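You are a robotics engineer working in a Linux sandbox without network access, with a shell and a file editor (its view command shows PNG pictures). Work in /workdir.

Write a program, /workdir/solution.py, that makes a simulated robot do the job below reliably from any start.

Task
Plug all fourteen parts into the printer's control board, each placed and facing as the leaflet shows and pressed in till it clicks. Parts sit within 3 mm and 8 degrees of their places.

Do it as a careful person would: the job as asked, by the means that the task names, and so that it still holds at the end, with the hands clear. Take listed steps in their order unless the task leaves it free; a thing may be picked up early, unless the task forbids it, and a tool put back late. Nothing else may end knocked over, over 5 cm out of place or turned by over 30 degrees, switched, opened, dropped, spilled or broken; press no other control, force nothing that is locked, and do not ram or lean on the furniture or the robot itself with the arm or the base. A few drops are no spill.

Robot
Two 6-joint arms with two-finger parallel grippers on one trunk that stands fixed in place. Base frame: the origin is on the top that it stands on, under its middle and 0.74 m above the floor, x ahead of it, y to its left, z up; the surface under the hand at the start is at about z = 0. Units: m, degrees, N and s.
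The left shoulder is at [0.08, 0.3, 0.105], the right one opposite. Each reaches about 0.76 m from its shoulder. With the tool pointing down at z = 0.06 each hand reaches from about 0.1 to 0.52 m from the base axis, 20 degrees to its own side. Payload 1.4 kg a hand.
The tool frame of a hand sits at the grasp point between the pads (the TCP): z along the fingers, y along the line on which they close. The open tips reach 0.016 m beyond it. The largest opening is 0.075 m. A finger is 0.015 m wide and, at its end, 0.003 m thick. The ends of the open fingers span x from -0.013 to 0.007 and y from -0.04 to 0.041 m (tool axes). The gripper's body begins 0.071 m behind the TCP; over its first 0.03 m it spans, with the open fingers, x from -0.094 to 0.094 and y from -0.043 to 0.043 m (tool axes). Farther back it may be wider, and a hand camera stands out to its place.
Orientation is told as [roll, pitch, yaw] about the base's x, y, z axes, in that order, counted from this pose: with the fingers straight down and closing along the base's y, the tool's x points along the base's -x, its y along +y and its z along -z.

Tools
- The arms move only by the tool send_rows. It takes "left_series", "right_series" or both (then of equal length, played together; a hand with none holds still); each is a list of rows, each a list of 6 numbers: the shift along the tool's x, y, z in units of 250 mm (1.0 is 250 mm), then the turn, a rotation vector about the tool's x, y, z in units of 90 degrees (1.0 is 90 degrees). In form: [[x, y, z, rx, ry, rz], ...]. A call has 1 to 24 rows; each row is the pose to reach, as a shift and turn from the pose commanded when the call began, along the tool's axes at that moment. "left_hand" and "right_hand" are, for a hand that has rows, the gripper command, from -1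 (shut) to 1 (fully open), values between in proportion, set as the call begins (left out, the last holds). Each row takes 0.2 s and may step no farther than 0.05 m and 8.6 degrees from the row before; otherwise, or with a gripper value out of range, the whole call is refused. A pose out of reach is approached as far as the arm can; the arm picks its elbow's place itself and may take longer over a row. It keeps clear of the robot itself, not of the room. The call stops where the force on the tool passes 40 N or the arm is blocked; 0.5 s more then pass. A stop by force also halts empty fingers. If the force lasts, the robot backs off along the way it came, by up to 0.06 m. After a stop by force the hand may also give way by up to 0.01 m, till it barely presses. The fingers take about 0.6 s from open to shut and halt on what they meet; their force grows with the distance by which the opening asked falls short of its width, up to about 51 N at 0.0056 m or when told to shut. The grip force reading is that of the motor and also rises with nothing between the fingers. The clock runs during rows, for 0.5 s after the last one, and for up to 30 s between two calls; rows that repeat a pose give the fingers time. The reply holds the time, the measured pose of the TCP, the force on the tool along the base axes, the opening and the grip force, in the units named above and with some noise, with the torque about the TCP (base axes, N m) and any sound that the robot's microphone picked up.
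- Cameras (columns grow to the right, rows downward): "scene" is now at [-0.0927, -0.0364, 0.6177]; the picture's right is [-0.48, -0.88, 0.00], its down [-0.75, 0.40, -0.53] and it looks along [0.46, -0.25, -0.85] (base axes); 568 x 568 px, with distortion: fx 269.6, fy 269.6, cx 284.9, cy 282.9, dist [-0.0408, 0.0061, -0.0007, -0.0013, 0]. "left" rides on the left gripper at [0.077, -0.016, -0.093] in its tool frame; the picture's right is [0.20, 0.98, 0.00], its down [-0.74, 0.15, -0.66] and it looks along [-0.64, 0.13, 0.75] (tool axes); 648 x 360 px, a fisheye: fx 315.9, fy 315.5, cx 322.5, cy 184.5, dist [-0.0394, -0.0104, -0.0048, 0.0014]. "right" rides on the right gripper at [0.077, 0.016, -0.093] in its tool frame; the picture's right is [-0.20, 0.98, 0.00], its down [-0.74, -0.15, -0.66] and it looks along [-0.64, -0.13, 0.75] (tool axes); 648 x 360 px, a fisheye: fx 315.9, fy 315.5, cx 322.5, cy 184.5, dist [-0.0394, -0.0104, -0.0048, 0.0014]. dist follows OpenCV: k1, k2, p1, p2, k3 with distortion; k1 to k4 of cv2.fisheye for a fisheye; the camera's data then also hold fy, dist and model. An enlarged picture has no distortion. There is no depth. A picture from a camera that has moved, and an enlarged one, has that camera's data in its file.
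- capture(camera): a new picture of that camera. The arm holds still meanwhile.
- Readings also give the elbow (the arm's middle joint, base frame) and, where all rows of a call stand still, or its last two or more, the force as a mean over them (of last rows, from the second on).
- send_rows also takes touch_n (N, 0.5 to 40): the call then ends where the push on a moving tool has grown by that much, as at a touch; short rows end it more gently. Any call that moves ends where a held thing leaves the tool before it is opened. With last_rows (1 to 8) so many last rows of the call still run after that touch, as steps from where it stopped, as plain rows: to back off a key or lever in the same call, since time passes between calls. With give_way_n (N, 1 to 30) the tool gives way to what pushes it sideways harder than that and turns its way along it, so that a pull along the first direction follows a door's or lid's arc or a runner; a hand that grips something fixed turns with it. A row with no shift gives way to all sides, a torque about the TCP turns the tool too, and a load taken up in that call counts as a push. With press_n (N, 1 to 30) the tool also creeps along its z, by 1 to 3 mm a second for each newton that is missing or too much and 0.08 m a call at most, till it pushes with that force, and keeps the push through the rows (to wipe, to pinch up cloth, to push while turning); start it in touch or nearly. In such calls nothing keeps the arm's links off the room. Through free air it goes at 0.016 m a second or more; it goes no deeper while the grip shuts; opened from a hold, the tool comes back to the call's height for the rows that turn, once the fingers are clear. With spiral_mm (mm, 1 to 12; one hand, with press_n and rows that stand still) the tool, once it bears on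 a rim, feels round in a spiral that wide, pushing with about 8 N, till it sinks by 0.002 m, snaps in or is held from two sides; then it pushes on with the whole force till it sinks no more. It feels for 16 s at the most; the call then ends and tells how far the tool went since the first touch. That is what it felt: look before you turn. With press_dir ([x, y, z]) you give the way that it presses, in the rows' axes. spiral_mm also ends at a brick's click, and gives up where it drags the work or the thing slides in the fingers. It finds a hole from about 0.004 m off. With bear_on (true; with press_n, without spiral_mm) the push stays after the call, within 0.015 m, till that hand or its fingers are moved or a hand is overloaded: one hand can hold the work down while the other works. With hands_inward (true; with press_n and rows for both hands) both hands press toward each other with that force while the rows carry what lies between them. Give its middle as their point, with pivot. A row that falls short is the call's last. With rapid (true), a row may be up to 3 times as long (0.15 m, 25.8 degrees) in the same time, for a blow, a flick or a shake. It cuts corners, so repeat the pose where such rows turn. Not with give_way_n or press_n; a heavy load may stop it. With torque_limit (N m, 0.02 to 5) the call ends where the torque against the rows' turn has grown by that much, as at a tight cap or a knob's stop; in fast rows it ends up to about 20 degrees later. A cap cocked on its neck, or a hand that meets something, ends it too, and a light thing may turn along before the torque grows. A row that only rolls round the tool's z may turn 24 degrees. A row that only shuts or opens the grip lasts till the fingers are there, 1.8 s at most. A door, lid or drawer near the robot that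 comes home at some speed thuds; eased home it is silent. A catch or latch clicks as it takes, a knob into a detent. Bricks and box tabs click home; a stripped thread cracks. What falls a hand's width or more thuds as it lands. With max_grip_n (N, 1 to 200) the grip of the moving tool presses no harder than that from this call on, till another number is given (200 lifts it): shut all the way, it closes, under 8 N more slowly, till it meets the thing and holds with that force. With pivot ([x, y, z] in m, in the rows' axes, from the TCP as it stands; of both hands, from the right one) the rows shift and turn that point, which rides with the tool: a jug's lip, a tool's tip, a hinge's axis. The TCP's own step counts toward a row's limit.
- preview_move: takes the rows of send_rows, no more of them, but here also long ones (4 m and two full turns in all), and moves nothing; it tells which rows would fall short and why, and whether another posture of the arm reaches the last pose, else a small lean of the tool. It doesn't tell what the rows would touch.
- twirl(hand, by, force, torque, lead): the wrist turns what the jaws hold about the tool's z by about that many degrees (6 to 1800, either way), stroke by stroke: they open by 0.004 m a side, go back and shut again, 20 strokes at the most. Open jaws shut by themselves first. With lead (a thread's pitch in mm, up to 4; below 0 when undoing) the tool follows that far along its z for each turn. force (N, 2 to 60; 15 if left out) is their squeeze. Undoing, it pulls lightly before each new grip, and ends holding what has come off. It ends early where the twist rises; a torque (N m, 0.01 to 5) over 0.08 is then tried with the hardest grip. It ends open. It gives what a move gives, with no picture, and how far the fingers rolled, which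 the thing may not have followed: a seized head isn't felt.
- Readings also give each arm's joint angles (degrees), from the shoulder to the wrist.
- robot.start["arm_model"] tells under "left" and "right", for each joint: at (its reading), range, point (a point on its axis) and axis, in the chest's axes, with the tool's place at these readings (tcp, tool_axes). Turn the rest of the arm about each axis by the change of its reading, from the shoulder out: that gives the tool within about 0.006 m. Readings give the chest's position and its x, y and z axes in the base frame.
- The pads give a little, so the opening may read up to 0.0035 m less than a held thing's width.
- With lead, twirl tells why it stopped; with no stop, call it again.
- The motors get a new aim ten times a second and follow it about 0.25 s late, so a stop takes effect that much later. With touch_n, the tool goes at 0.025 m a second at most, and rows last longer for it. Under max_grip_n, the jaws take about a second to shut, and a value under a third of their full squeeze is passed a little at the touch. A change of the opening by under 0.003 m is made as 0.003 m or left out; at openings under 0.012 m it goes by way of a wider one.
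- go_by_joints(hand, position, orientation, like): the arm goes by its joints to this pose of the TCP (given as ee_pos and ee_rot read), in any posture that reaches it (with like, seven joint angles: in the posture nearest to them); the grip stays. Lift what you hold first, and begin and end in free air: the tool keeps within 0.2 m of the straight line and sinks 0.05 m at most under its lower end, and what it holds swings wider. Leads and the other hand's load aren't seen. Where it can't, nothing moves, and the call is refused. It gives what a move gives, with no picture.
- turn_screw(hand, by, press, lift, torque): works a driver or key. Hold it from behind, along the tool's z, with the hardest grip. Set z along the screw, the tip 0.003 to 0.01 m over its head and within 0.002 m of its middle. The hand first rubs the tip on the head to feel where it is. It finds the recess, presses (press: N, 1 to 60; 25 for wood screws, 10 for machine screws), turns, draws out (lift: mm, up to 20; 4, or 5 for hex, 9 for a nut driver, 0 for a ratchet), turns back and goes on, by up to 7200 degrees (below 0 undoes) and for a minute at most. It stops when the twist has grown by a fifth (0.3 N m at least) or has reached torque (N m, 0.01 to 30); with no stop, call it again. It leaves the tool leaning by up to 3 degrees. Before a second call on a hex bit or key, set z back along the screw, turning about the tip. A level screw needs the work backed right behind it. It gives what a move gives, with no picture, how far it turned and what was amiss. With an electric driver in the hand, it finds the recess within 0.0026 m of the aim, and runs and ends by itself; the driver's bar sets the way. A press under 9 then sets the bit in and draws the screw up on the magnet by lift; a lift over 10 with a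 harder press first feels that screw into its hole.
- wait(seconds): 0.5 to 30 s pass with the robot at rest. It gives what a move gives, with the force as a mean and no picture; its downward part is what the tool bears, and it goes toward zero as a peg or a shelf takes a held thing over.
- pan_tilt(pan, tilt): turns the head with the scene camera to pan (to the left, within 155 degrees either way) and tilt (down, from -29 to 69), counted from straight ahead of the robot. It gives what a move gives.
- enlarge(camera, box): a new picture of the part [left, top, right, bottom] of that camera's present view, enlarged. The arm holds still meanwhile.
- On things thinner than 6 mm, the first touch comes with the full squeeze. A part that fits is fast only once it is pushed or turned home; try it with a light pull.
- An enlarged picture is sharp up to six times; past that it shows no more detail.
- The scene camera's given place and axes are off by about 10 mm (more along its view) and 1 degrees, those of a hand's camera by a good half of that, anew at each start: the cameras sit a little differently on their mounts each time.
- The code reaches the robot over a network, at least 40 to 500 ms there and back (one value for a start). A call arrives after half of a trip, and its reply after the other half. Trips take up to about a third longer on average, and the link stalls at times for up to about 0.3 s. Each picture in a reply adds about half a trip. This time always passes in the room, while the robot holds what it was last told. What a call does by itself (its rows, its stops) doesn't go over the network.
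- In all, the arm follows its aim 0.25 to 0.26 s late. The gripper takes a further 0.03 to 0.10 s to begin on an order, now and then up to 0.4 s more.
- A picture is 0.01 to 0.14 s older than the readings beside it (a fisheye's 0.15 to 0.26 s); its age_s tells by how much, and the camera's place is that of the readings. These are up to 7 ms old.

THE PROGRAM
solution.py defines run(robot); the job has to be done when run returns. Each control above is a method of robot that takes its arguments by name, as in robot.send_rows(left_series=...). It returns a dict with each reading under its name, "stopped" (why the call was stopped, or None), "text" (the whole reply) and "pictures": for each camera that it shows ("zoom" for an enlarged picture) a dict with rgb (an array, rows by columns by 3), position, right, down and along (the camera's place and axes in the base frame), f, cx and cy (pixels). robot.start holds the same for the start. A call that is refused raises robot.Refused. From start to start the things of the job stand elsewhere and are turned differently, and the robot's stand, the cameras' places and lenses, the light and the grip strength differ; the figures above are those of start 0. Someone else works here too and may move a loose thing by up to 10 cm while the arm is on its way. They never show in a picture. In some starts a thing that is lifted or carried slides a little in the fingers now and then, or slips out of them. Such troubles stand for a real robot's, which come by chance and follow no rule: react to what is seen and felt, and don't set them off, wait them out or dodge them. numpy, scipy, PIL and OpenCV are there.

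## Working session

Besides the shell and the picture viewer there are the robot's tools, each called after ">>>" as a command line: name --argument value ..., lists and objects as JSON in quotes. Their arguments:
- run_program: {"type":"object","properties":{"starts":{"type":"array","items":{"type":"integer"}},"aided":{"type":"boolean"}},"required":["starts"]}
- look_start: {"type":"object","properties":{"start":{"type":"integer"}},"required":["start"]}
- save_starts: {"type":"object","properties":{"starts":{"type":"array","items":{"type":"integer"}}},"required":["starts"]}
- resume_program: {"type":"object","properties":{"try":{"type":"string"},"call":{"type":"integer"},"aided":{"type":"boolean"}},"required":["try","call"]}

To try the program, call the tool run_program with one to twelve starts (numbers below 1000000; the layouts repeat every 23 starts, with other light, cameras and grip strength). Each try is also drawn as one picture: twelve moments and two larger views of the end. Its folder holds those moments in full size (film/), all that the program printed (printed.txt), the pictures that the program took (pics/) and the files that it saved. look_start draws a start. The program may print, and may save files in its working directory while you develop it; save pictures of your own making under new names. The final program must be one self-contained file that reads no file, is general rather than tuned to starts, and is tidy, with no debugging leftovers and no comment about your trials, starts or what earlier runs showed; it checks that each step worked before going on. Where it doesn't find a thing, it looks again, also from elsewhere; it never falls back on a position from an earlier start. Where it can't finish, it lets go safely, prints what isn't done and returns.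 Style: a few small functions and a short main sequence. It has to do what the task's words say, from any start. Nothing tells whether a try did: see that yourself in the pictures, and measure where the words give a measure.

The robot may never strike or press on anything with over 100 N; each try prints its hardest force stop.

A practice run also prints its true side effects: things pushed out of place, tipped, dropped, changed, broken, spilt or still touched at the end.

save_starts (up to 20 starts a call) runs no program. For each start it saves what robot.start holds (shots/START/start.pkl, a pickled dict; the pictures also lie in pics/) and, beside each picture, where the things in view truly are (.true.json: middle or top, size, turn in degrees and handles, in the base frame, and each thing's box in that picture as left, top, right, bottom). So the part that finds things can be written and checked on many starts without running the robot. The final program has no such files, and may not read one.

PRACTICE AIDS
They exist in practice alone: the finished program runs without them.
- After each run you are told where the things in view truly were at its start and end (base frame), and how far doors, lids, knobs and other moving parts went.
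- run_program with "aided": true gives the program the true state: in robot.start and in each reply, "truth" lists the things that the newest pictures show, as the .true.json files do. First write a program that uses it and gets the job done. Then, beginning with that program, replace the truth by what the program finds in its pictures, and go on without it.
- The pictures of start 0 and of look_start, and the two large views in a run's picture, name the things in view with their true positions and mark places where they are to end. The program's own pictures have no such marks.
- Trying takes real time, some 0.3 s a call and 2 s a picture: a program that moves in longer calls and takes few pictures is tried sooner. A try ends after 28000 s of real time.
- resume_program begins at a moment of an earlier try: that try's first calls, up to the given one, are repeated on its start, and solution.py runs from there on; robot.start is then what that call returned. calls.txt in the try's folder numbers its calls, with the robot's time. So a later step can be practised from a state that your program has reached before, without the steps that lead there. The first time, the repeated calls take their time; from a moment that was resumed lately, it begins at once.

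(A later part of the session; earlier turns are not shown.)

```bash
cd /workdir && cat src/c_room.py src/d_arm.py
```

```text
# ---------------------------------------------------------------- keeping clear

def finger_points():
    """Points on the fingers: x, y, z, and the side to which each goes as the fingers open."""
    points = []
    for level in (15.7, 13, 10, 7, 4, 0, -4, -8, -12, -16, -21, -26, -31, -36, -42, -48, -55):
        _, near, far, inner, outer = (np.interp(-level, -FINGER[:, 0], column) for column in FINGER.T)
        points += [(x, side * y, level, side) for x, y, side in grid((near, -2, far), (inner, outer), (-1, 1))]
        points += [(far, side * (inner + outer) / 2, level, side) for side in (-1, 1)]
    return np.array(points)


HAND = finger_points()
TIPS = np.array([(5.3, 0, 15.7, 1), (-5.6, 0, 15.7, 1)]).T
BODY = np.vstack([grid(np.linspace(-96, 96, 11), np.linspace(-45, 45, 5), (-69,)),
                  grid((99, 118), np.linspace(-40, 40, 5), (-86, -130)),
                  grid((-90, -44, 0), (-42, 0, 42), (-100, -135, -170, -205))])
PAD = np.array([0, 0, 11.0])
SPOT = np.array([500, 900])


class Room:
    """Height maps of the bench, the parts, the leaflets, the trays and the robot's stand."""

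    def __init__(self, origin, parts):
        stand = [disc("grey", 0, 0, 0, 20, 55), disc("grey", 0, 0, 0, 700, 30)]
        for y in (-300, 300):
            stand += [block("grey", 60, y, 0, 22, 76, 204), disc("grey", 65, y, 0, 150, 45)]
        trays = [block("grey", 200, y, 0, 62, 370, 250) for y in (-620, 620)]
        solids = [v - origin for _, v in stand] + [v for _, v in trays]
        solids += [place(T, v) for shape, T in [(BENCH, np.eye(4)), *parts] for v in shape.corners]
        self.height = np.zeros(2 * SPOT, np.float32)
        self.height[:] = np.maximum(np.arange(2 * SPOT[0]) - SPOT[0] - 212, 0)[:, None] * 1.4
        for v in sorted(solids, key=lambda v: v[:, 2].max()):
            hull = cv2.convexHull(np.rint(v[:, 1::-1] + SPOT[::-1]).astype(np.int32))
            cv2.fillConvexPoly(self.height, hull, float(v[:, 2].max()))
        self.origin, self.parts, self.maps = origin, parts, {}

    def under(self, points, margin):
        """The greatest height within a margin of each point; with a margin below 0, the least."""
        if margin not in self.maps:
            grow = cv2.dilate if margin > 0 else cv2.erode
            self.maps[margin] = grow(self.height, np.ones((2 * abs(margin) + 1,) * 2, np.uint8))
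        cell = np.clip(np.rint(points[..., :2]).astype(int) + SPOT, 0, 2 * SPOT - 1)
        return self.maps[margin][cell[..., 0], cell[..., 1]]

    def above(self, poses, points, margin):
        """How far these points stay above everything, at each of the poses."""
        world = points @ poses[..., :3, :3].swapaxes(-1, -2) + poses[..., None, :3, 3]
        return (world[..., 2] - self.under(world, margin)).min(-1)

    def clearance(self, tools, opening, margin):
        points = HAND[:, :3] + np.multiply.outer(np.multiply.outer(opening, HAND[:, 3]), (0, 0.5, 0))
        return np.minimum(self.above(tools, points, margin), self.above(tools, BODY, 15) - 3)

    def hides(self, eyes, target):
        """Whether anything stands between each eye and the target."""
        rays = target + (eyes - target)[:, None] * np.linspace(0.05, 1, 60)[:, None]
        return (rays[..., 2] < self.under(rays, 1)).any(1)


# ---------------------------------------------------------------- arms

# Each joint's place on the link before it, its axis, how far it is used, and its dead band.
JOINTS = [((0, 0, 0), 2), ((20, 0, 105), 1), ((0, 0, 264), 1), ((245, 0, 60), 1), ((74, 0, 0), 2), ((0, 0, 0), 0)]
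LOW, HIGH = np.radians([(-140, -84, -84, -85, -84, -114), (140, 114, 80, 85, 84, 114)])
FRICTION = np.radians([0.35, 1.0, -0.9, 0.6, 0.6, 0.55])
STIFFNESS = np.array([80, 80, 80, 10, 10, 10]) * 1000
# Dying shakes, which leave each joint in the middle of its dead band.
SHAKE, SHORT_SHAKE = (np.outer([*np.repeat(np.linspace(1.8, 0.6, n) * (-1) ** np.arange(n), 2), 0, 0], FRICTION)
                      for n in (11, 5))
FLANGE = pose(spin(1, 90), (166.3, 0, -44))
# How large the errors may be of the foot, the joints' zeros, their sag and the camera's mount.
DOUBTS = np.r_[[30, 30, 8], np.repeat([1.5, 2], [3, 6]) * DEGREE, np.array([0.01, 0.5, 0.5, 1, 1, 1]) * DEGREE,
               np.repeat([4, 0.6 * DEGREE], 3)]
LOOKS = np.array([pose(spin(2, yaw) @ spin(1, lean) @ spin(0, roll) @ DOWN)
                  for yaw, lean, roll in grid(range(0, 360, 15), range(-40, 31, 10), range(-40, 41, 20))])


class Hitch(Exception):
    """A step didn't work, so look again."""


def links(q):
    T, frames = np.eye(4), []
    for (at, axis), a in zip(JOINTS, np.moveaxis(q, -1, 0)):
        M, i, j = np.zeros(np.shape(a) + (4, 4)) + shift(at), (axis + 1) % 3, (axis + 2) % 3
        M[..., i, i], M[..., j, j], M[..., j, i], M[..., i, j] = np.cos(a), np.cos(a), np.sin(a), -np.sin(a)
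        T = T @ M
        frames.append(T)
    return frames


def forward(q):
    return links(q)[-1] @ FLANGE


@np.errstate(invalid="ignore")
def backward(T):
    """The joint angles for each pose of the tool, NaN where it is too far."""
    W = np.moveaxis(T @ inv(FLANGE), (-2, -1), (0, 1))
    q1 = np.arctan2(W[1, 3], W[0, 3])
    out, side = np.cos(q1) * W[0] + np.sin(q1) * W[1], np.cos(q1) * W[1] - np.sin(q1) * W[0]
    pitch = np.arctan2(-W[2, 0], out[0])
    x, z = out[3] - 20 - 74 * np.cos(pitch), W[2, 3] - 105 + 74 * np.sin(pitch)
    span, upper, fore = np.hypot(x, z), 264, np.hypot(245, 60)
    q2 = np.arctan2(x, z) - np.arccos((span ** 2 + upper ** 2 - fore ** 2) / (2 * span * upper))
    q3 = np.arccos((span ** 2 - upper ** 2 - fore ** 2) / (2 * upper * fore)) - np.arctan2(245, 60)
    return np.stack([q1, q2, q3, pitch - q2 - q3, np.arcsin(side[0]), np.arctan2(-side[2], side[1])], -1)


def slack(q, errors):
    """How far each joint truly is from its reading: its zero, and its sag under the hand's weight."""
    frames = links(q)
    weight = (frames[-1] @ FLANGE @ [-40, 0, -100, 1])[..., :3]
    levers = [np.cross(T[..., :3, axis], weight - T[..., :3, 3])[..., 2] for T, (_, axis) in zip(frames, JOINTS)]
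    return errors[6:12] - errors[12:18] * np.stack(levers, -1) / 100


def raised(q, degrees):
    """The posture with the forearm lifted, the hand's slope kept as far as the wrist allows."""
    lift = degrees * DEGREE
    elbow = np.clip(q[2] + 50 * DEGREE, 0, lift)
    return q + [0, (elbow - lift) / 2, -elbow, np.clip(HIGH[3] - q[3], 0, (lift + elbow) / 2), 0, 0]


def leaning(q, point, forces):
    """How far beyond its place each joint has to aim for a point on the tool to push with each force."""
    frames, point = links(q), place(forward(q), point)
    levers = [np.cross(T[:3, axis], point - T[:3, 3]) for T, (_, axis) in zip(frames, JOINTS)]
    return forces @ np.transpose(levers) / STIFFNESS


def lifted(tools, height):
    """The poses moved up, along the pads."""
    moved, y = tools.copy(), tools[..., :3, 1]
    moved[..., :3, 3] += height * unit(UP - y * y[..., 2:])
    return moved


def steps(postures):
    """The postures of the rows that lead through the given ones."""
    if np.isnan(postures).any():
        raise Hitch("out of reach")
    rows = []
    for a, b in zip(postures, postures[1:]):
        fine = np.linspace(a, b, 21)
        T = forward(fine)
        size = max(max(norm(A[:3, 3] - B[:3, 3]) / 40, angle(A, B) / 7.5) for A, B in zip(T, T[1:]))
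        rows += list(np.linspace(a, b, int(size * 20) + 2)[1:])
    return np.array(rows)


class Arm:
    """One arm, with a model of how its readings differ from where it truly is."""

    def __init__(self, robot, side, origin):
        self.robot, self.side = robot, side
        self.base = shift((60, 300 if side == "left" else -300, 0))
        self.foot, self.errors, self.sightings = shift(-origin) @ self.base, np.zeros(len(DOUBTS)), []
        self.note(robot.start)
        self.aim, self.load, self.heard = self.q, np.zeros((1, 3)), ""
        self.gains = white_balance(robot.start["pictures"][side]["rgb"])
        self.wide = Picture(robot.start["pictures"][side], 1)
        self.mount = inv(self.base @ forward(self.q)) @ self.wide.told

    def note(self, reply):
        roll, pitch, yaw = reply[self.side + "_ee_rot"]
        T = pose(spin(2, yaw) @ spin(1, pitch) @ spin(0, roll) @ DOWN, np.array(reply[self.side + "_ee_pos"]) * 1000)
        self.q, self.opening = backward(inv(self.base) @ T), reply[self.side + "_opening"] * 1000
        return reply

    def tool(self, q=None, errors=None):
        """Where the tool truly is at these readings."""
        q, errors = self.q if q is None else q, self.errors if errors is None else errors
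        return self.foot @ nudge(errors[:6]) @ forward(q + slack(q, errors))

    def lens(self, errors=None):
        """The camera's pose on the tool."""
        return nudge((self.errors if errors is None else errors)[18:]) @ self.mount

    def solve(self, T):
        """The readings that put the tool at each pose, NaN where there are none."""
        q = backward(inv(self.foot @ nudge(self.errors[:6])) @ T)
        q = q - slack(q - slack(q, self.errors), self.errors)
        return np.where(((q > LOW) & (q < HIGH)).all(-1, keepdims=True), q, np.nan)

    def picture(self, things, *ball):
        """A picture of the hand's camera, enlarged to a ball if its centre and radius are given."""
        if not ball:
            data = self.robot.capture(camera=self.side)["pictures"][self.side]
        else:
            self.wide.camera = self.tool() @ self.lens()
            data = self.robot.enlarge(camera=self.side, box=self.wide.box(*ball))["pictures"]["zoom"]
        picture = Picture(data, self.gains)
        self.q = backward(inv(self.base) @ picture.told @ inv(self.mount))
        picture.camera = self.tool() @ self.lens()
        picture.things = [(BENCH, np.eye(4)), (fingers(round(self.opening)), self.tool()), *things]
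        return picture

    def learn(self, picture, information):
        """Refit the model to all pictures in which the bench showed where the camera was."""
        spread = np.linalg.inv(information / 10 + np.eye(6) / 1e4) + np.diag(np.repeat([0.3, 0.1 * DEGREE], 3) ** 2)
        self.sightings.append((self.q, inv(picture.camera), np.linalg.inv(np.linalg.cholesky(spread))))
        q, seen, weights = map(np.array, zip(*self.sightings))

        def misfit(x):
            misses = [offset(T, BENCH.centre) for T in self.tool(q, x * DOUBTS) @ self.lens(x * DOUBTS) @ seen]
            return np.r_[np.einsum("ijk,ik->ij", weights, misses).ravel(), x]

        self.errors = least_squares(misfit, self.errors / DOUBTS, loss="soft_l1", f_scale=2, max_nfev=20).x * DOUBTS

    def send(self, postures, opening=None):
        """Lead the arm through the postures."""
        rows, options = steps([self.aim, *postures]), {}
        if opening is not None:
            options[self.side + "_hand"] = float(np.clip(opening / 37.5 - 1, -1, 1))
        for k in range(0, len(rows), 24):
            moves = inv(forward(self.aim)) @ forward(rows[k:k + 24])
            options[self.side + "_series"] = [(offset(T) / np.repeat([250, np.pi / 2], 3)).tolist() for T in moves]
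            try:
                reply = self.note(self.robot.send_rows(**options))
            except self.robot.Refused as refusal:
                raise Hitch(refusal) from refusal
            self.aim, self.heard = rows[k:k + 24][-1], self.heard[-5000:] + reply["text"]
            if reply["stopped"]:
                self.aim = self.q
                raise Hitch(reply["stopped"])

    def fingers_to(self, opening):
        self.send([self.aim], opening)

    def miss(self, T):
        return place(self.tool(), PAD) - place(T, PAD)

    def glide(self, T, pace=5):
        """Go straight to a pose, each joint aiming ahead by its dead band."""
        start = self.tool(self.aim)
        move = offset(inv(start) @ T)
        shares = np.linspace(0, 1, int(max(norm(move[:3]) / pace, norm(move[3:]) / DEGREE / 3)) + 2)[1:]
        path = self.solve(np.array([start @ nudge(move * share) for share in [*shares, 1, 1, 1]]))
        self.send([*path + np.clip(6 * (path[-1] - self.aim), -abs(FRICTION), abs(FRICTION)), path[-1]])

    def reach(self, T):
        """Glide to a pose, and make up for what is missing."""
        self.glide(T)
        if 1.8 < norm(self.miss(T)) < 7:
            self.glide(shift(-0.7 * self.miss(T)) @ T)

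    def settle(self, T, within):
        """Come to rest at a nearby pose in free air."""
        for trust in (1, 0.6, 0.5, 0.5):
            self.send(self.solve(T) + SHAKE)
            self.aim = self.aim + trust * (self.q - self.aim)
            if norm(self.miss(T) * [1, 1, 0.4]) < within:
                break

    def travel(self, room, goal, opening=None, shake=SHORT_SHAKE):
        """Go to a posture, lifted on the way as far as is needed to keep the hand and its load clear."""
        def cost(way):
            tools = self.tool(way)
            clear = np.minimum(room.clearance(tools, 75, 15), room.above(tools, self.load, 15))
            return len(way) + np.clip(20 - clear, 0, 50).sum()

        ways = [steps([self.aim, *[raised(self.aim, lift)] * 2, *[raised(goal, lift)] * 2, goal])
                for lift in (3, 6, 10, 15, 22, 30)]
        self.send([*min([steps([self.aim, goal]), *ways], key=cost), goal, *goal + shake], opening)
        self.aim = self.q
        if abs(self.q - goal).max() > 6 * DEGREE:
            raise Hitch("the arm fell short")

    def views(self, room, target, away):
        """The postures from which the camera sees a point that far beyond the hand, and the ways to the camera."""
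        tools = shift(target) @ LOOKS @ shift((0, 0, -away))
        q, eyes = self.solve(tools), (tools @ self.lens())[:, :3, 3]
        ok = np.nonzero(np.isfinite(q[:, 0]))[0]
        ok = ok[(room.clearance(tools[ok], 75, 8) > 10) & ~room.hides(eyes[ok], target)]
        return q[ok], unit(eyes[ok] - target)
```

```bash
cd /workdir && cat src/e_plan.py src/f_look.py
```

```text
# ---------------------------------------------------------------- planning

HOVER = 35
SLOPES = 6 * 72
# The orientations in which a part can rest, with their costs: upright, lying, on its head.
FACES = [(0, np.eye(3)), *[(200, spin(axis, a)) for axis in (0, 1) for a in (-90, 90)], (400, spin(0, 180))]
Move = namedtuple("Move", "tool hold width opening goal plugs")


@cache
def grasps(kind):
    """All ways to hold a part: the tool's pose in the part's frame, the width, a cost and the number of its slope."""
    found, offsets = [], grid(range(-9, 4, 3), np.arange(5, 16 + kind.radius))
    for axis, y in enumerate(np.eye(3)):
        ticks = [np.arange(-size / 2 + 0.4, size / 2, 1.2) for size in kind.size]
        cells = grid(*ticks[:axis], [0], *ticks[axis + 1:])
        at = (cells + kind.centre)[:, None]
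        within = ((at >= kind.body[:, 0]) & (at <= kind.body[:, 1]) | (y > 0)).all(2)
        ends = [np.where(within, s * kind.body[:, k, axis], -99).max(1) for k, s in enumerate((-1, 1))]
        for side, slope in product((0, 1), range(0, 360, 5)):
            z, closing = spin(axis, slope) @ ([1, 0, 0] if axis == 2 else -UP), y * (-1) ** side
            R = np.stack([np.cross(closing, z), closing, z], 1)
            x, deep = np.moveaxis(cells @ R[:, ::2] + offsets[:, None], -1, 0)
            inset = np.minimum(np.minimum(15.7 - deep, 5.3 - x), 0.75 * (x + 5.6) + 0.66 * (15.7 - deep))
            outer = [np.where(inset > -1.8, end, -99).max(1) for end in ends]
            pads = [(inset > 0) & (deep > 0) & (end > most[:, None] - 0.8) for end, most in zip(ends, outer)]
            area = 1.44 * np.minimum(pads[0].sum(1), pads[1].sum(1))
            for k in np.nonzero((area > 12) & (outer[0] > -99))[0]:
                at = kind.centre * (1 - y) + y * (outer[1][k] - outer[0][k]) / 2 - R[:, ::2] @ offsets[k]
                middles = [cells[pad[k]].mean(0) for pad in pads]
                cost = 600 / min(area[k], 90) + norm(sum(middles) * [2, 2, 0.5]) / 2 + 2 * norm(middles[0] - middles[1])
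                found.append((pose(R, at), outer[0][k] + outer[1][k], cost, (2 * axis + side) * 72 + slope // 5))
    return [np.array(column) for column in zip(*found)]


def cheapest(costs, groups, count):
    """The numbers of the cheapest few of each group, the cheapest first."""
    order = np.argsort(costs)
    return order[np.tril(groups[order] == groups[order, None]).sum(1) <= count]


def reaches(arm, tools):
    return np.isfinite(arm.solve(tools) + arm.solve(lifted(tools, HOVER)))[..., 0]


def strain(arm, tools):
    """A cost for a bent wrist, infinite out of reach."""
    return np.where(reaches(arm, tools), abs(arm.solve(tools)) @ [0, 0, 0, 3, 3, 3], np.inf)


def resting(kind, face):
    """The part's pose as it rests on a face, with its middle over the origin."""
    T = pose(FACES[face][1]) @ shift(-kind.centre)
    return shift(-UP * place(T, kind.points)[:, 2].min()) @ T


class Planner:
    """Finds moves for a part at the pose T, among the things in the room. The whims vary the choice of grasp."""

    def __init__(self, arm, room, kind, T, seat, whims):
        self.arm, self.room, self.kind, self.T, self.seat = arm, room, kind, T, seat
        self.holds, self.widths, costs, self.slopes = grasps(kind)
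        edgewise = (kind is CARD) & (self.widths > 10)
        self.costs, self.places = costs + whims[self.slopes] + 1000 * edgewise, {}

    def picks(self, tools):
        """Which of the grasps can be made with the tool at these poses: numbers, costs, tools and openings."""
        skew = np.arccos(np.clip(((self.T @ self.holds) * tools)[:, :3, 1].sum(1), -1, 1)) / DEGREE
        k = np.nonzero(tools[:, 2, 2] < -0.7)[0]
        k = k[reaches(self.arm, tools[k])]
        k = k[self.room.clearance(tools[k], self.widths[k], 1) > 0.3]
        extra, openings = np.full(len(k), np.inf), np.zeros(len(k))
        for gap, margin, cost in ((7, 5, 0), (4.5, 2, 8), (2.5, 1, 20)):
            opening = np.maximum(self.widths[k] + 2 * gap + skew[k] * self.kind.radius / 50, 13)
            j = np.nonzero(np.isinf(extra))[0]
            j = j[self.room.clearance(tools[k[j]], opening[j], margin) > 0.3]
            extra[j], openings[j] = cost + skew[k[j]] / 2, opening[j]
        ok = np.isfinite(extra)
        return k[ok], (self.costs[k] + extra + 60 * (1 + tools[k, 2, 2]))[ok], tools[k[ok]], openings[ok]

    def best_goal(self, k, goals, costs, margin, play=0):
        """The cheapest of the goals to which grasp k can take the part, but for some play in height; or None."""
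        tools = shift(play * UP) @ goals @ self.holds[k]
        costs = costs + strain(self.arm, tools)
        j = np.argsort(costs)[:min(np.isfinite(costs).sum(), 200)]
        for opening in (self.widths[k] + 2 * margin + 5, self.widths[k]):
            j = j[self.room.clearance(tools[j], opening, margin) > 0.5]
        return goals[j[0]] if len(j) else None

    def plug_in(self, k, costs):
        """The cheapest way to plug the part in with one of the grasps k: cost, which, goal."""
        slant = 1 + self.holds[k, 2, 2]
        order = np.argsort(costs + 3000 * slant)
        for seat in sorted(self.seat @ self.kind.turns, key=lambda seat: angle(seat, self.T)):
            for j in order[slant[order] < 0.02]:
                if self.best_goal(k[j], seat[None], 0, 1, 0.5) is not None:
                    return costs[j] + 3000 * slant[j], j, seat
        return np.inf, None, None

    def tilts(self, k, costs, face):
        """The ways to set the part on a face, as (cost, which grasp, face, tilt); a little tilt rights itself."""
        (price, R), kind, holds = FACES[face], self.kind, self.holds[k]
        held, sizes = face == 0 and kind in HOLDERS, abs(R) @ kind.size
        topples = np.degrees(np.arctan2(sizes[:2].min(), sizes[2]))
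        price, most = price + 500 * (topples < 22 and not held), 5 * int(topples / 9) if face else 10
        for axis, tilt in product(R[:2], range(-most, most + 1, 5)):
            lean = nudge(np.r_[0, 0, 0, axis * tilt * DEGREE], UP * kind.depth / 2)
            lean = shift(R[2] * ((kind.points @ R[2]).min() - (place(lean, kind.points) @ R[2]).min())) @ lean
            rows = (resting(kind, face) @ lean @ holds)[:, 2]
            ok = (abs(holds[:, :3, 1] @ axis) > 0.9) & (rows[:, 2] < -0.7) & (rows @ TIPS > 5 * held).all(1)
            for j in np.nonzero(ok)[0][cheapest(costs[ok], self.slopes[k[ok]], 3)]:
                yield costs[j] + price + tilt ** 2 / 8 + 60 * (1 + rows[j, 2]), j, face, lean

    def set_down(self, k, costs, faces):
        """The cheapest way to set the part on one of the faces with one of the grasps k: cost, which, goal."""
        options = [option for face in faces for option in self.tilts(k, costs, face)]
        for cost, j, face, lean in sorted(options, key=lambda option: option[0]):
            held = face == 0 and self.kind in HOLDERS
            if face not in self.places:
                self.places[face] = self.holders() if held else self.free_places(face)
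            poses, prices = self.places[face]
            goal = self.best_goal(k[j], poses @ lean, prices, *((1, 2.5) if held else (5, 0)))
            if goal is not None:
                return cost, j, goal
        return np.inf, None, None

    def onward(self, face):
        """The best grasps of the part as it rests on a face, with the cost of what they lead to."""
        rows = (resting(self.kind, face) @ self.holds)[:, 2]
        k = np.nonzero((abs(rows[:, 1]) < 0.05) & (rows[:, 2] < -0.76) & (rows @ TIPS > 0.5).all(1))[0]
        costs = self.costs + 300 * (1 + self.holds[:, 2, 2])
        for best in k[cheapest(costs[k], self.slopes[k], 1)[:4]]:
            alike = k[self.slopes[k] == self.slopes[best]]
            cost, j, goal = self.set_down(alike, costs[alike], [0]) if face else self.plug_in(alike, costs[alike])
            yield (best, costs[best] + 300) if goal is None else (alike[j], cost)

    def holders(self):
        """The part's poses in the empty holders, with costs."""
        poses = np.array([pose(spin(2, yaw), slot) for slot in HOLDERS[self.kind] for yaw in (-90, 90)])
        poses = poses[self.room.under(poses[:, :3, 3], 14) < 20]
        return poses, norm(poses[:, :3, 3] - self.arm.foot[:3, 3], axis=1) / 20

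    def free_places(self, face):
        """The part's poses on a face in free, level places from which it can be taken on, with costs."""
        room, foot = self.room, self.arm.foot[:3, 3]
        spots = grid(range(-185, 170, 20), range(-320, 321, 20), [0])
        spots[:, 2] = room.under(spots, 28)
        spots = spots[spots[:, 2] - room.under(spots, -28) < 0.5]
        costs = abs(norm(spots - foot, axis=1) - 270) / 8 + norm(spots - self.T[:3, 3], axis=1) / 40
        best, T = np.argsort(costs)[:50], resting(self.kind, face)
        poses = np.array([pose(spin(2, yaw), spot) @ T for spot in spots[best] for yaw in range(0, 360, 15)])
        onward = [np.where(room.clearance(poses @ self.holds[k], self.widths[k] + 14, 6) > 0, cost, np.inf)
                  + strain(self.arm, poses @ self.holds[k]) for k, cost in self.onward(face)]
        costs = np.repeat(costs[best], 24) + np.min(onward, 0)
        return poses[np.isfinite(costs)], costs[np.isfinite(costs)]

    def attempts(self):
        """The tool's poses for all grasps: square to the part, then ever more askew, so that the fingers turn it."""
        tools, pivot = self.T @ self.holds, place(self.T, UP * self.kind.depth / 2)
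        righted = nudge(np.r_[0, 0, 0, np.cross(self.T[:3, 2], UP)], pivot) @ tools
        yield [righted] * int(self.T[2, 2] > 0.96) or [tools]
        for rolls, yaws in (((-10, 0, 10), (-20, 0, 20)), ((-22, 22), (-35, -15, 0, 15, 35))):
            yield [tools @ nudge(np.radians([0, 0, 0, roll, 0, yaw]), PAD) for roll, yaw in product(rolls, yaws)]

    def next_move(self):
        """Into the socket, else upright, else to a handier place."""
        for attempt in self.attempts():
            k, costs, tools, openings = map(np.concatenate, zip(*map(self.picks, attempt)))
            _, j, goal = self.plug_in(k, costs)
            plugs = goal is not None
            if not plugs:
                _, j, goal = self.set_down(k, costs, range(len(FACES)))
            if goal is not None:
                return Move(tools[j], self.holds[k[j]], self.widths[k[j]], openings[j], goal, plugs)
        raise Hitch("the fingers can't get at the part")


# ---------------------------------------------------------------- looking

class Job:
    """The arms, the nearer one first, and what is known of the parts."""

    def __init__(self, robot):
        self.robot, self.loose, self.seated = robot, list(STOCK), []
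        self.gains = white_balance(robot.start["pictures"]["scene"]["rgb"])
        self.world = shift((-300, 0, 0))
        self.overview((100, 45, 15, 5))
        self.origin = inv(self.world)[:3, 3] * [1, 1, 0]
        self.arms = sorted((Arm(robot, side, self.origin) for side in ("left", "right")),
                           key=lambda arm: norm(arm.foot[:3, 3]))
        self.random = np.random.default_rng(0)

    def room(self, *more):
        return Room(self.origin, [*self.seated, *self.loose, *more])

    def scene_picture(self, box=None):
        reply = self.robot.enlarge(camera="scene", box=box) if box else self.robot.capture(camera="scene")
        picture = Picture(reply["pictures"]["zoom" if box else "scene"], self.gains, None, [(BENCH, np.eye(4))])
        picture.camera = self.world @ picture.told
        picture.things += self.seated
        return picture

    def overview(self, slides):
        """A wide picture from the head, in which the bench is found anew."""
        picture = self.scene_picture()
        slide_bench(picture, slides)
        self.world = picture.camera @ inv(picture.told)
        return picture


def unknown_room(job):
    """A room in which parts may lie anywhere."""
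    return job.room((Shape([block("grey", 10, 0, 0, 55, 400, 800)]), np.eye(4)))


def calibrate(job, arm):
    """Look at the bench from very different postures to learn the arm's errors."""
    room, side = unknown_room(job), np.clip(arm.foot[1, 3] / 2, -200, 200) * (arm is not job.arms[0])
    options = np.vstack([arm.views(room, target, 65)[0] for target in grid((-20, 40), (side - 60, side, side + 60), [56])])
    options = options[((arm.tool(options) @ arm.lens())[:, 2, 2] < -0.7) & (options[:, 1] > -45 * DEGREE)]
    chosen = [options[norm(options - [options[:, 0].mean(), 0, 0, 1.4, 0, 0], axis=1).argmin()]]
    while len(chosen) < 11:
        chosen.append(options[norm((options[:, None] - chosen) * [1, 1, 1, 1, 2, 0.6], axis=2).min(1).argmax()])
    while chosen:
        nearest = abs(np.array(chosen) - arm.q).max(1).argmin() if arm.sightings else 0
        with suppress(Hitch):
            arm.travel(room, chosen.pop(nearest), 75)
            picture = arm.picture(job.seated)
            slide_bench(picture, (12, 4) if len(arm.sightings) < 4 else ())
            information, match = register([picture], (12, 8, 5, 3, 2, 1, 1), (15, 4))
            if match > 0.3:
                arm.learn(picture, information)
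    if len(arm.sightings) < 4:
        raise Hitch("the hand's camera doesn't find the board")
    if arm is job.arms[0]:
        job.origin = (arm.base[:3, 3] - arm.foot[:3, 3] - arm.errors[:3]) * [1, 1, 0]


def park(job, arm):
    """Take the arm out of the head's view and the other arm's way."""
    swing = np.sign(arm.base[1, 3]) * (115 if arm is job.arms[0] else 20)
    goal = np.radians([swing, 0, 8, 80, 0, 0])
    if abs(arm.q - goal).max() > 5 * DEGREE:
        arm.travel(job.room() if arm.sightings else unknown_room(job), goal, 75, SHAKE[-2:])


def gather(job, pictures, regions, kinds):
    """The parts that the pictures show, each let down along its line of sight till it rests on something."""
    wanted = Counter(kind for kind, _ in STEPS if kind in kinds) - Counter(kind for kind, _ in job.seated)
    seen = [(*result, kind, picture) for picture, points in zip(pictures, regions)
            for kind in wanted for result in spot(picture, kind, points)]
    bare, parts = Room(job.origin, job.seated), []
    for odds, area, T, kind, picture in sorted(seen, key=lambda result: -result[0]):
        poses = np.array([shift(unit(T[:3, 3] - picture.camera[:3, 3]) * far) @ T for far in range(-40, 30)])
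        T = poses[np.argmax([*(bare.above(poses, kind.points, -1)[:-1] < 0), True])]
        if wanted[kind] and odds > max(80, area / 2) and all(apart((kind, T), part) > 13 for part in parts):
            wanted[kind] -= 1
            parts.append((kind, T))
    return parts


def apart(*parts):
    return norm(np.subtract(*[place(T, kind.centre) for kind, T in parts]))


def region(centre, half):
    xs, ys = (np.arange(c - h, c + h, 2) for c, h in zip(centre, half))
    return grid(xs[xs < 214], ys, [15]).reshape(-1, len(ys), 3)


def survey(job):
    """Find the loose parts from the head. What was known stays where it agrees, or where the part is hidden."""
    for arm in job.arms:
        park(job, arm)
    wide = job.overview((5,))
    centres = grid([0], (-270, 0, 270), [0])
    tiles = [job.scene_picture(wide.box(centre, 270)) for centre in centres]
    register(tiles, (14, 9, 6, 4, 2.5, 1.5), (15, 1.5))
    seen = gather(job, tiles, [region(centre, (230, 155)) for centre in centres], KINDS - {FAN})
    new = [part for part in seen if all(old[0] is not part[0] or apart(old, part) > 20 for old in job.loose)]
    job.loose.sort(key=lambda old: min([apart(old, part) for part in seen if part[0] is old[0]], default=0))
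    known, job.loose = new + job.loose, []
    for part in known:
        if sum(kind is part[0] for kind, _ in job.loose + job.seated) < sum(kind is part[0] for kind, _ in STEPS):
            job.loose.append(part)


def sweep(job, kind, near):
    """Search with the hand's camera, which also sees behind things, and yield the poses of what it finds."""
    arm, room = job.arms[0], unknown_room(job)
    for target in sorted(grid((-130, 0, 130), range(-350, 351, 140), [56]), key=lambda target: norm(target - near)):
        q, ways = arm.views(room, target, 65)
        with suppress(Hitch):
            if len(q):
                arm.travel(room, q[np.argmin(abs(q - arm.q).max(1) - 4 * ways[:, 2])], 75)
                yield from (T for _, T in gather(job, [arm.picture(job.seated)], [region(target, (130, 130))], {kind}))


def close_picture(job, kind, T, earlier):
    """A close picture of the part, from a side from which the earlier ones don't show it."""
    arm, centre = job.arms[0], place(T, kind.centre)
    q, ways = arm.views(job.room(), centre, 60)
    if not len(q):
        raise Hitch("no view of the part")
    had = np.reshape([unit(picture.camera[:3, 3] - centre) for picture in earlier], (-1, 3))
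    shown = np.maximum(abs(ways @ T[:3, 1:3]), abs(had @ T[:3, 1:3]).max(0, initial=0))
    costs = (5 * abs(ways[:, 2] - 0.8) + 15 * np.maximum(ways @ had.T - 0.75, 0).sum(1)
             + 5 * np.maximum(0.55 - shown, 0).sum(1) * (len(kind.turns) == 1) * len(had)
             + 2 * np.maximum(-0.6 - q[:, 1], 0) + abs(q - arm.q) @ [1, 1, 1, 0.7, 0.7, 0.5])
    arm.travel(job.room((kind, T)), q[np.argmin(costs + job.random.uniform(0, 0.4, len(q)))], 75)
    return arm.picture(job.seated, centre, kind.radius + 16)


def locate(pictures, kind, guess):
    """The part's pose in two close pictures."""
    first, second = (guesses(picture, kind, place(guess, kind.centre), 12, 4) for picture in pictures)
    centre = crossing(pictures, [place(poses[0], kind.centre) for poses in (first, second)])
    poses = [shift(centre - place(T, kind.centre)) @ T for T in (guess, *first, *second)]
    odds, area, T = best_poses(pictures, kind, poses)[0]
    if odds < max(80, area / 2):
        raise Hitch("the part isn't there")
    return min(T @ kind.turns, key=lambda T: angle(T, guess))


def look(job, kind, guess):
    """The part's pose, from close by. More pictures are taken while it is in doubt which way round it is."""
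    pictures = [close_picture(job, kind, guess, [])]
    pictures.append(close_picture(job, kind, guess, pictures))
    T = locate(pictures, kind, guess)
    if len(kind.turns) > 1:
        return T
    odds = sum(rate_flips(picture, kind, T) for picture in pictures)
    while np.diff(np.sort(odds))[-1] < 30 and len(pictures) < 4:
        pictures.append(close_picture(job, kind, T, pictures))
        odds += rate_flips(pictures[-1], kind, T)
    return T @ kind.flips[odds.argmax()]


def candidates(job, kind, seat):
    """Yield where a part of this kind may be: where it was last, where the head sees one, where the hand does."""
    def known():
        k = next(k for k, part in enumerate(job.loose) if part[0] is kind)
        return job.loose.pop(k)[1]

    last = seat
    if any(other is kind for other, _ in job.loose):
        yield (last := known())
    survey(job)
    job.loose.sort(key=lambda part: apart(part, (kind, last)))
    while any(other is kind for other, _ in job.loose):
        yield known()
    yield from sweep(job, kind, last[:3, 3])


def find(job, kind, seat):
    """The pose of a loose part of this kind, which is taken off the list; None if there is none."""
    for guess in candidates(job, kind, seat):
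        with suppress(Hitch):
            return look(job, kind, guess)
    return None
```

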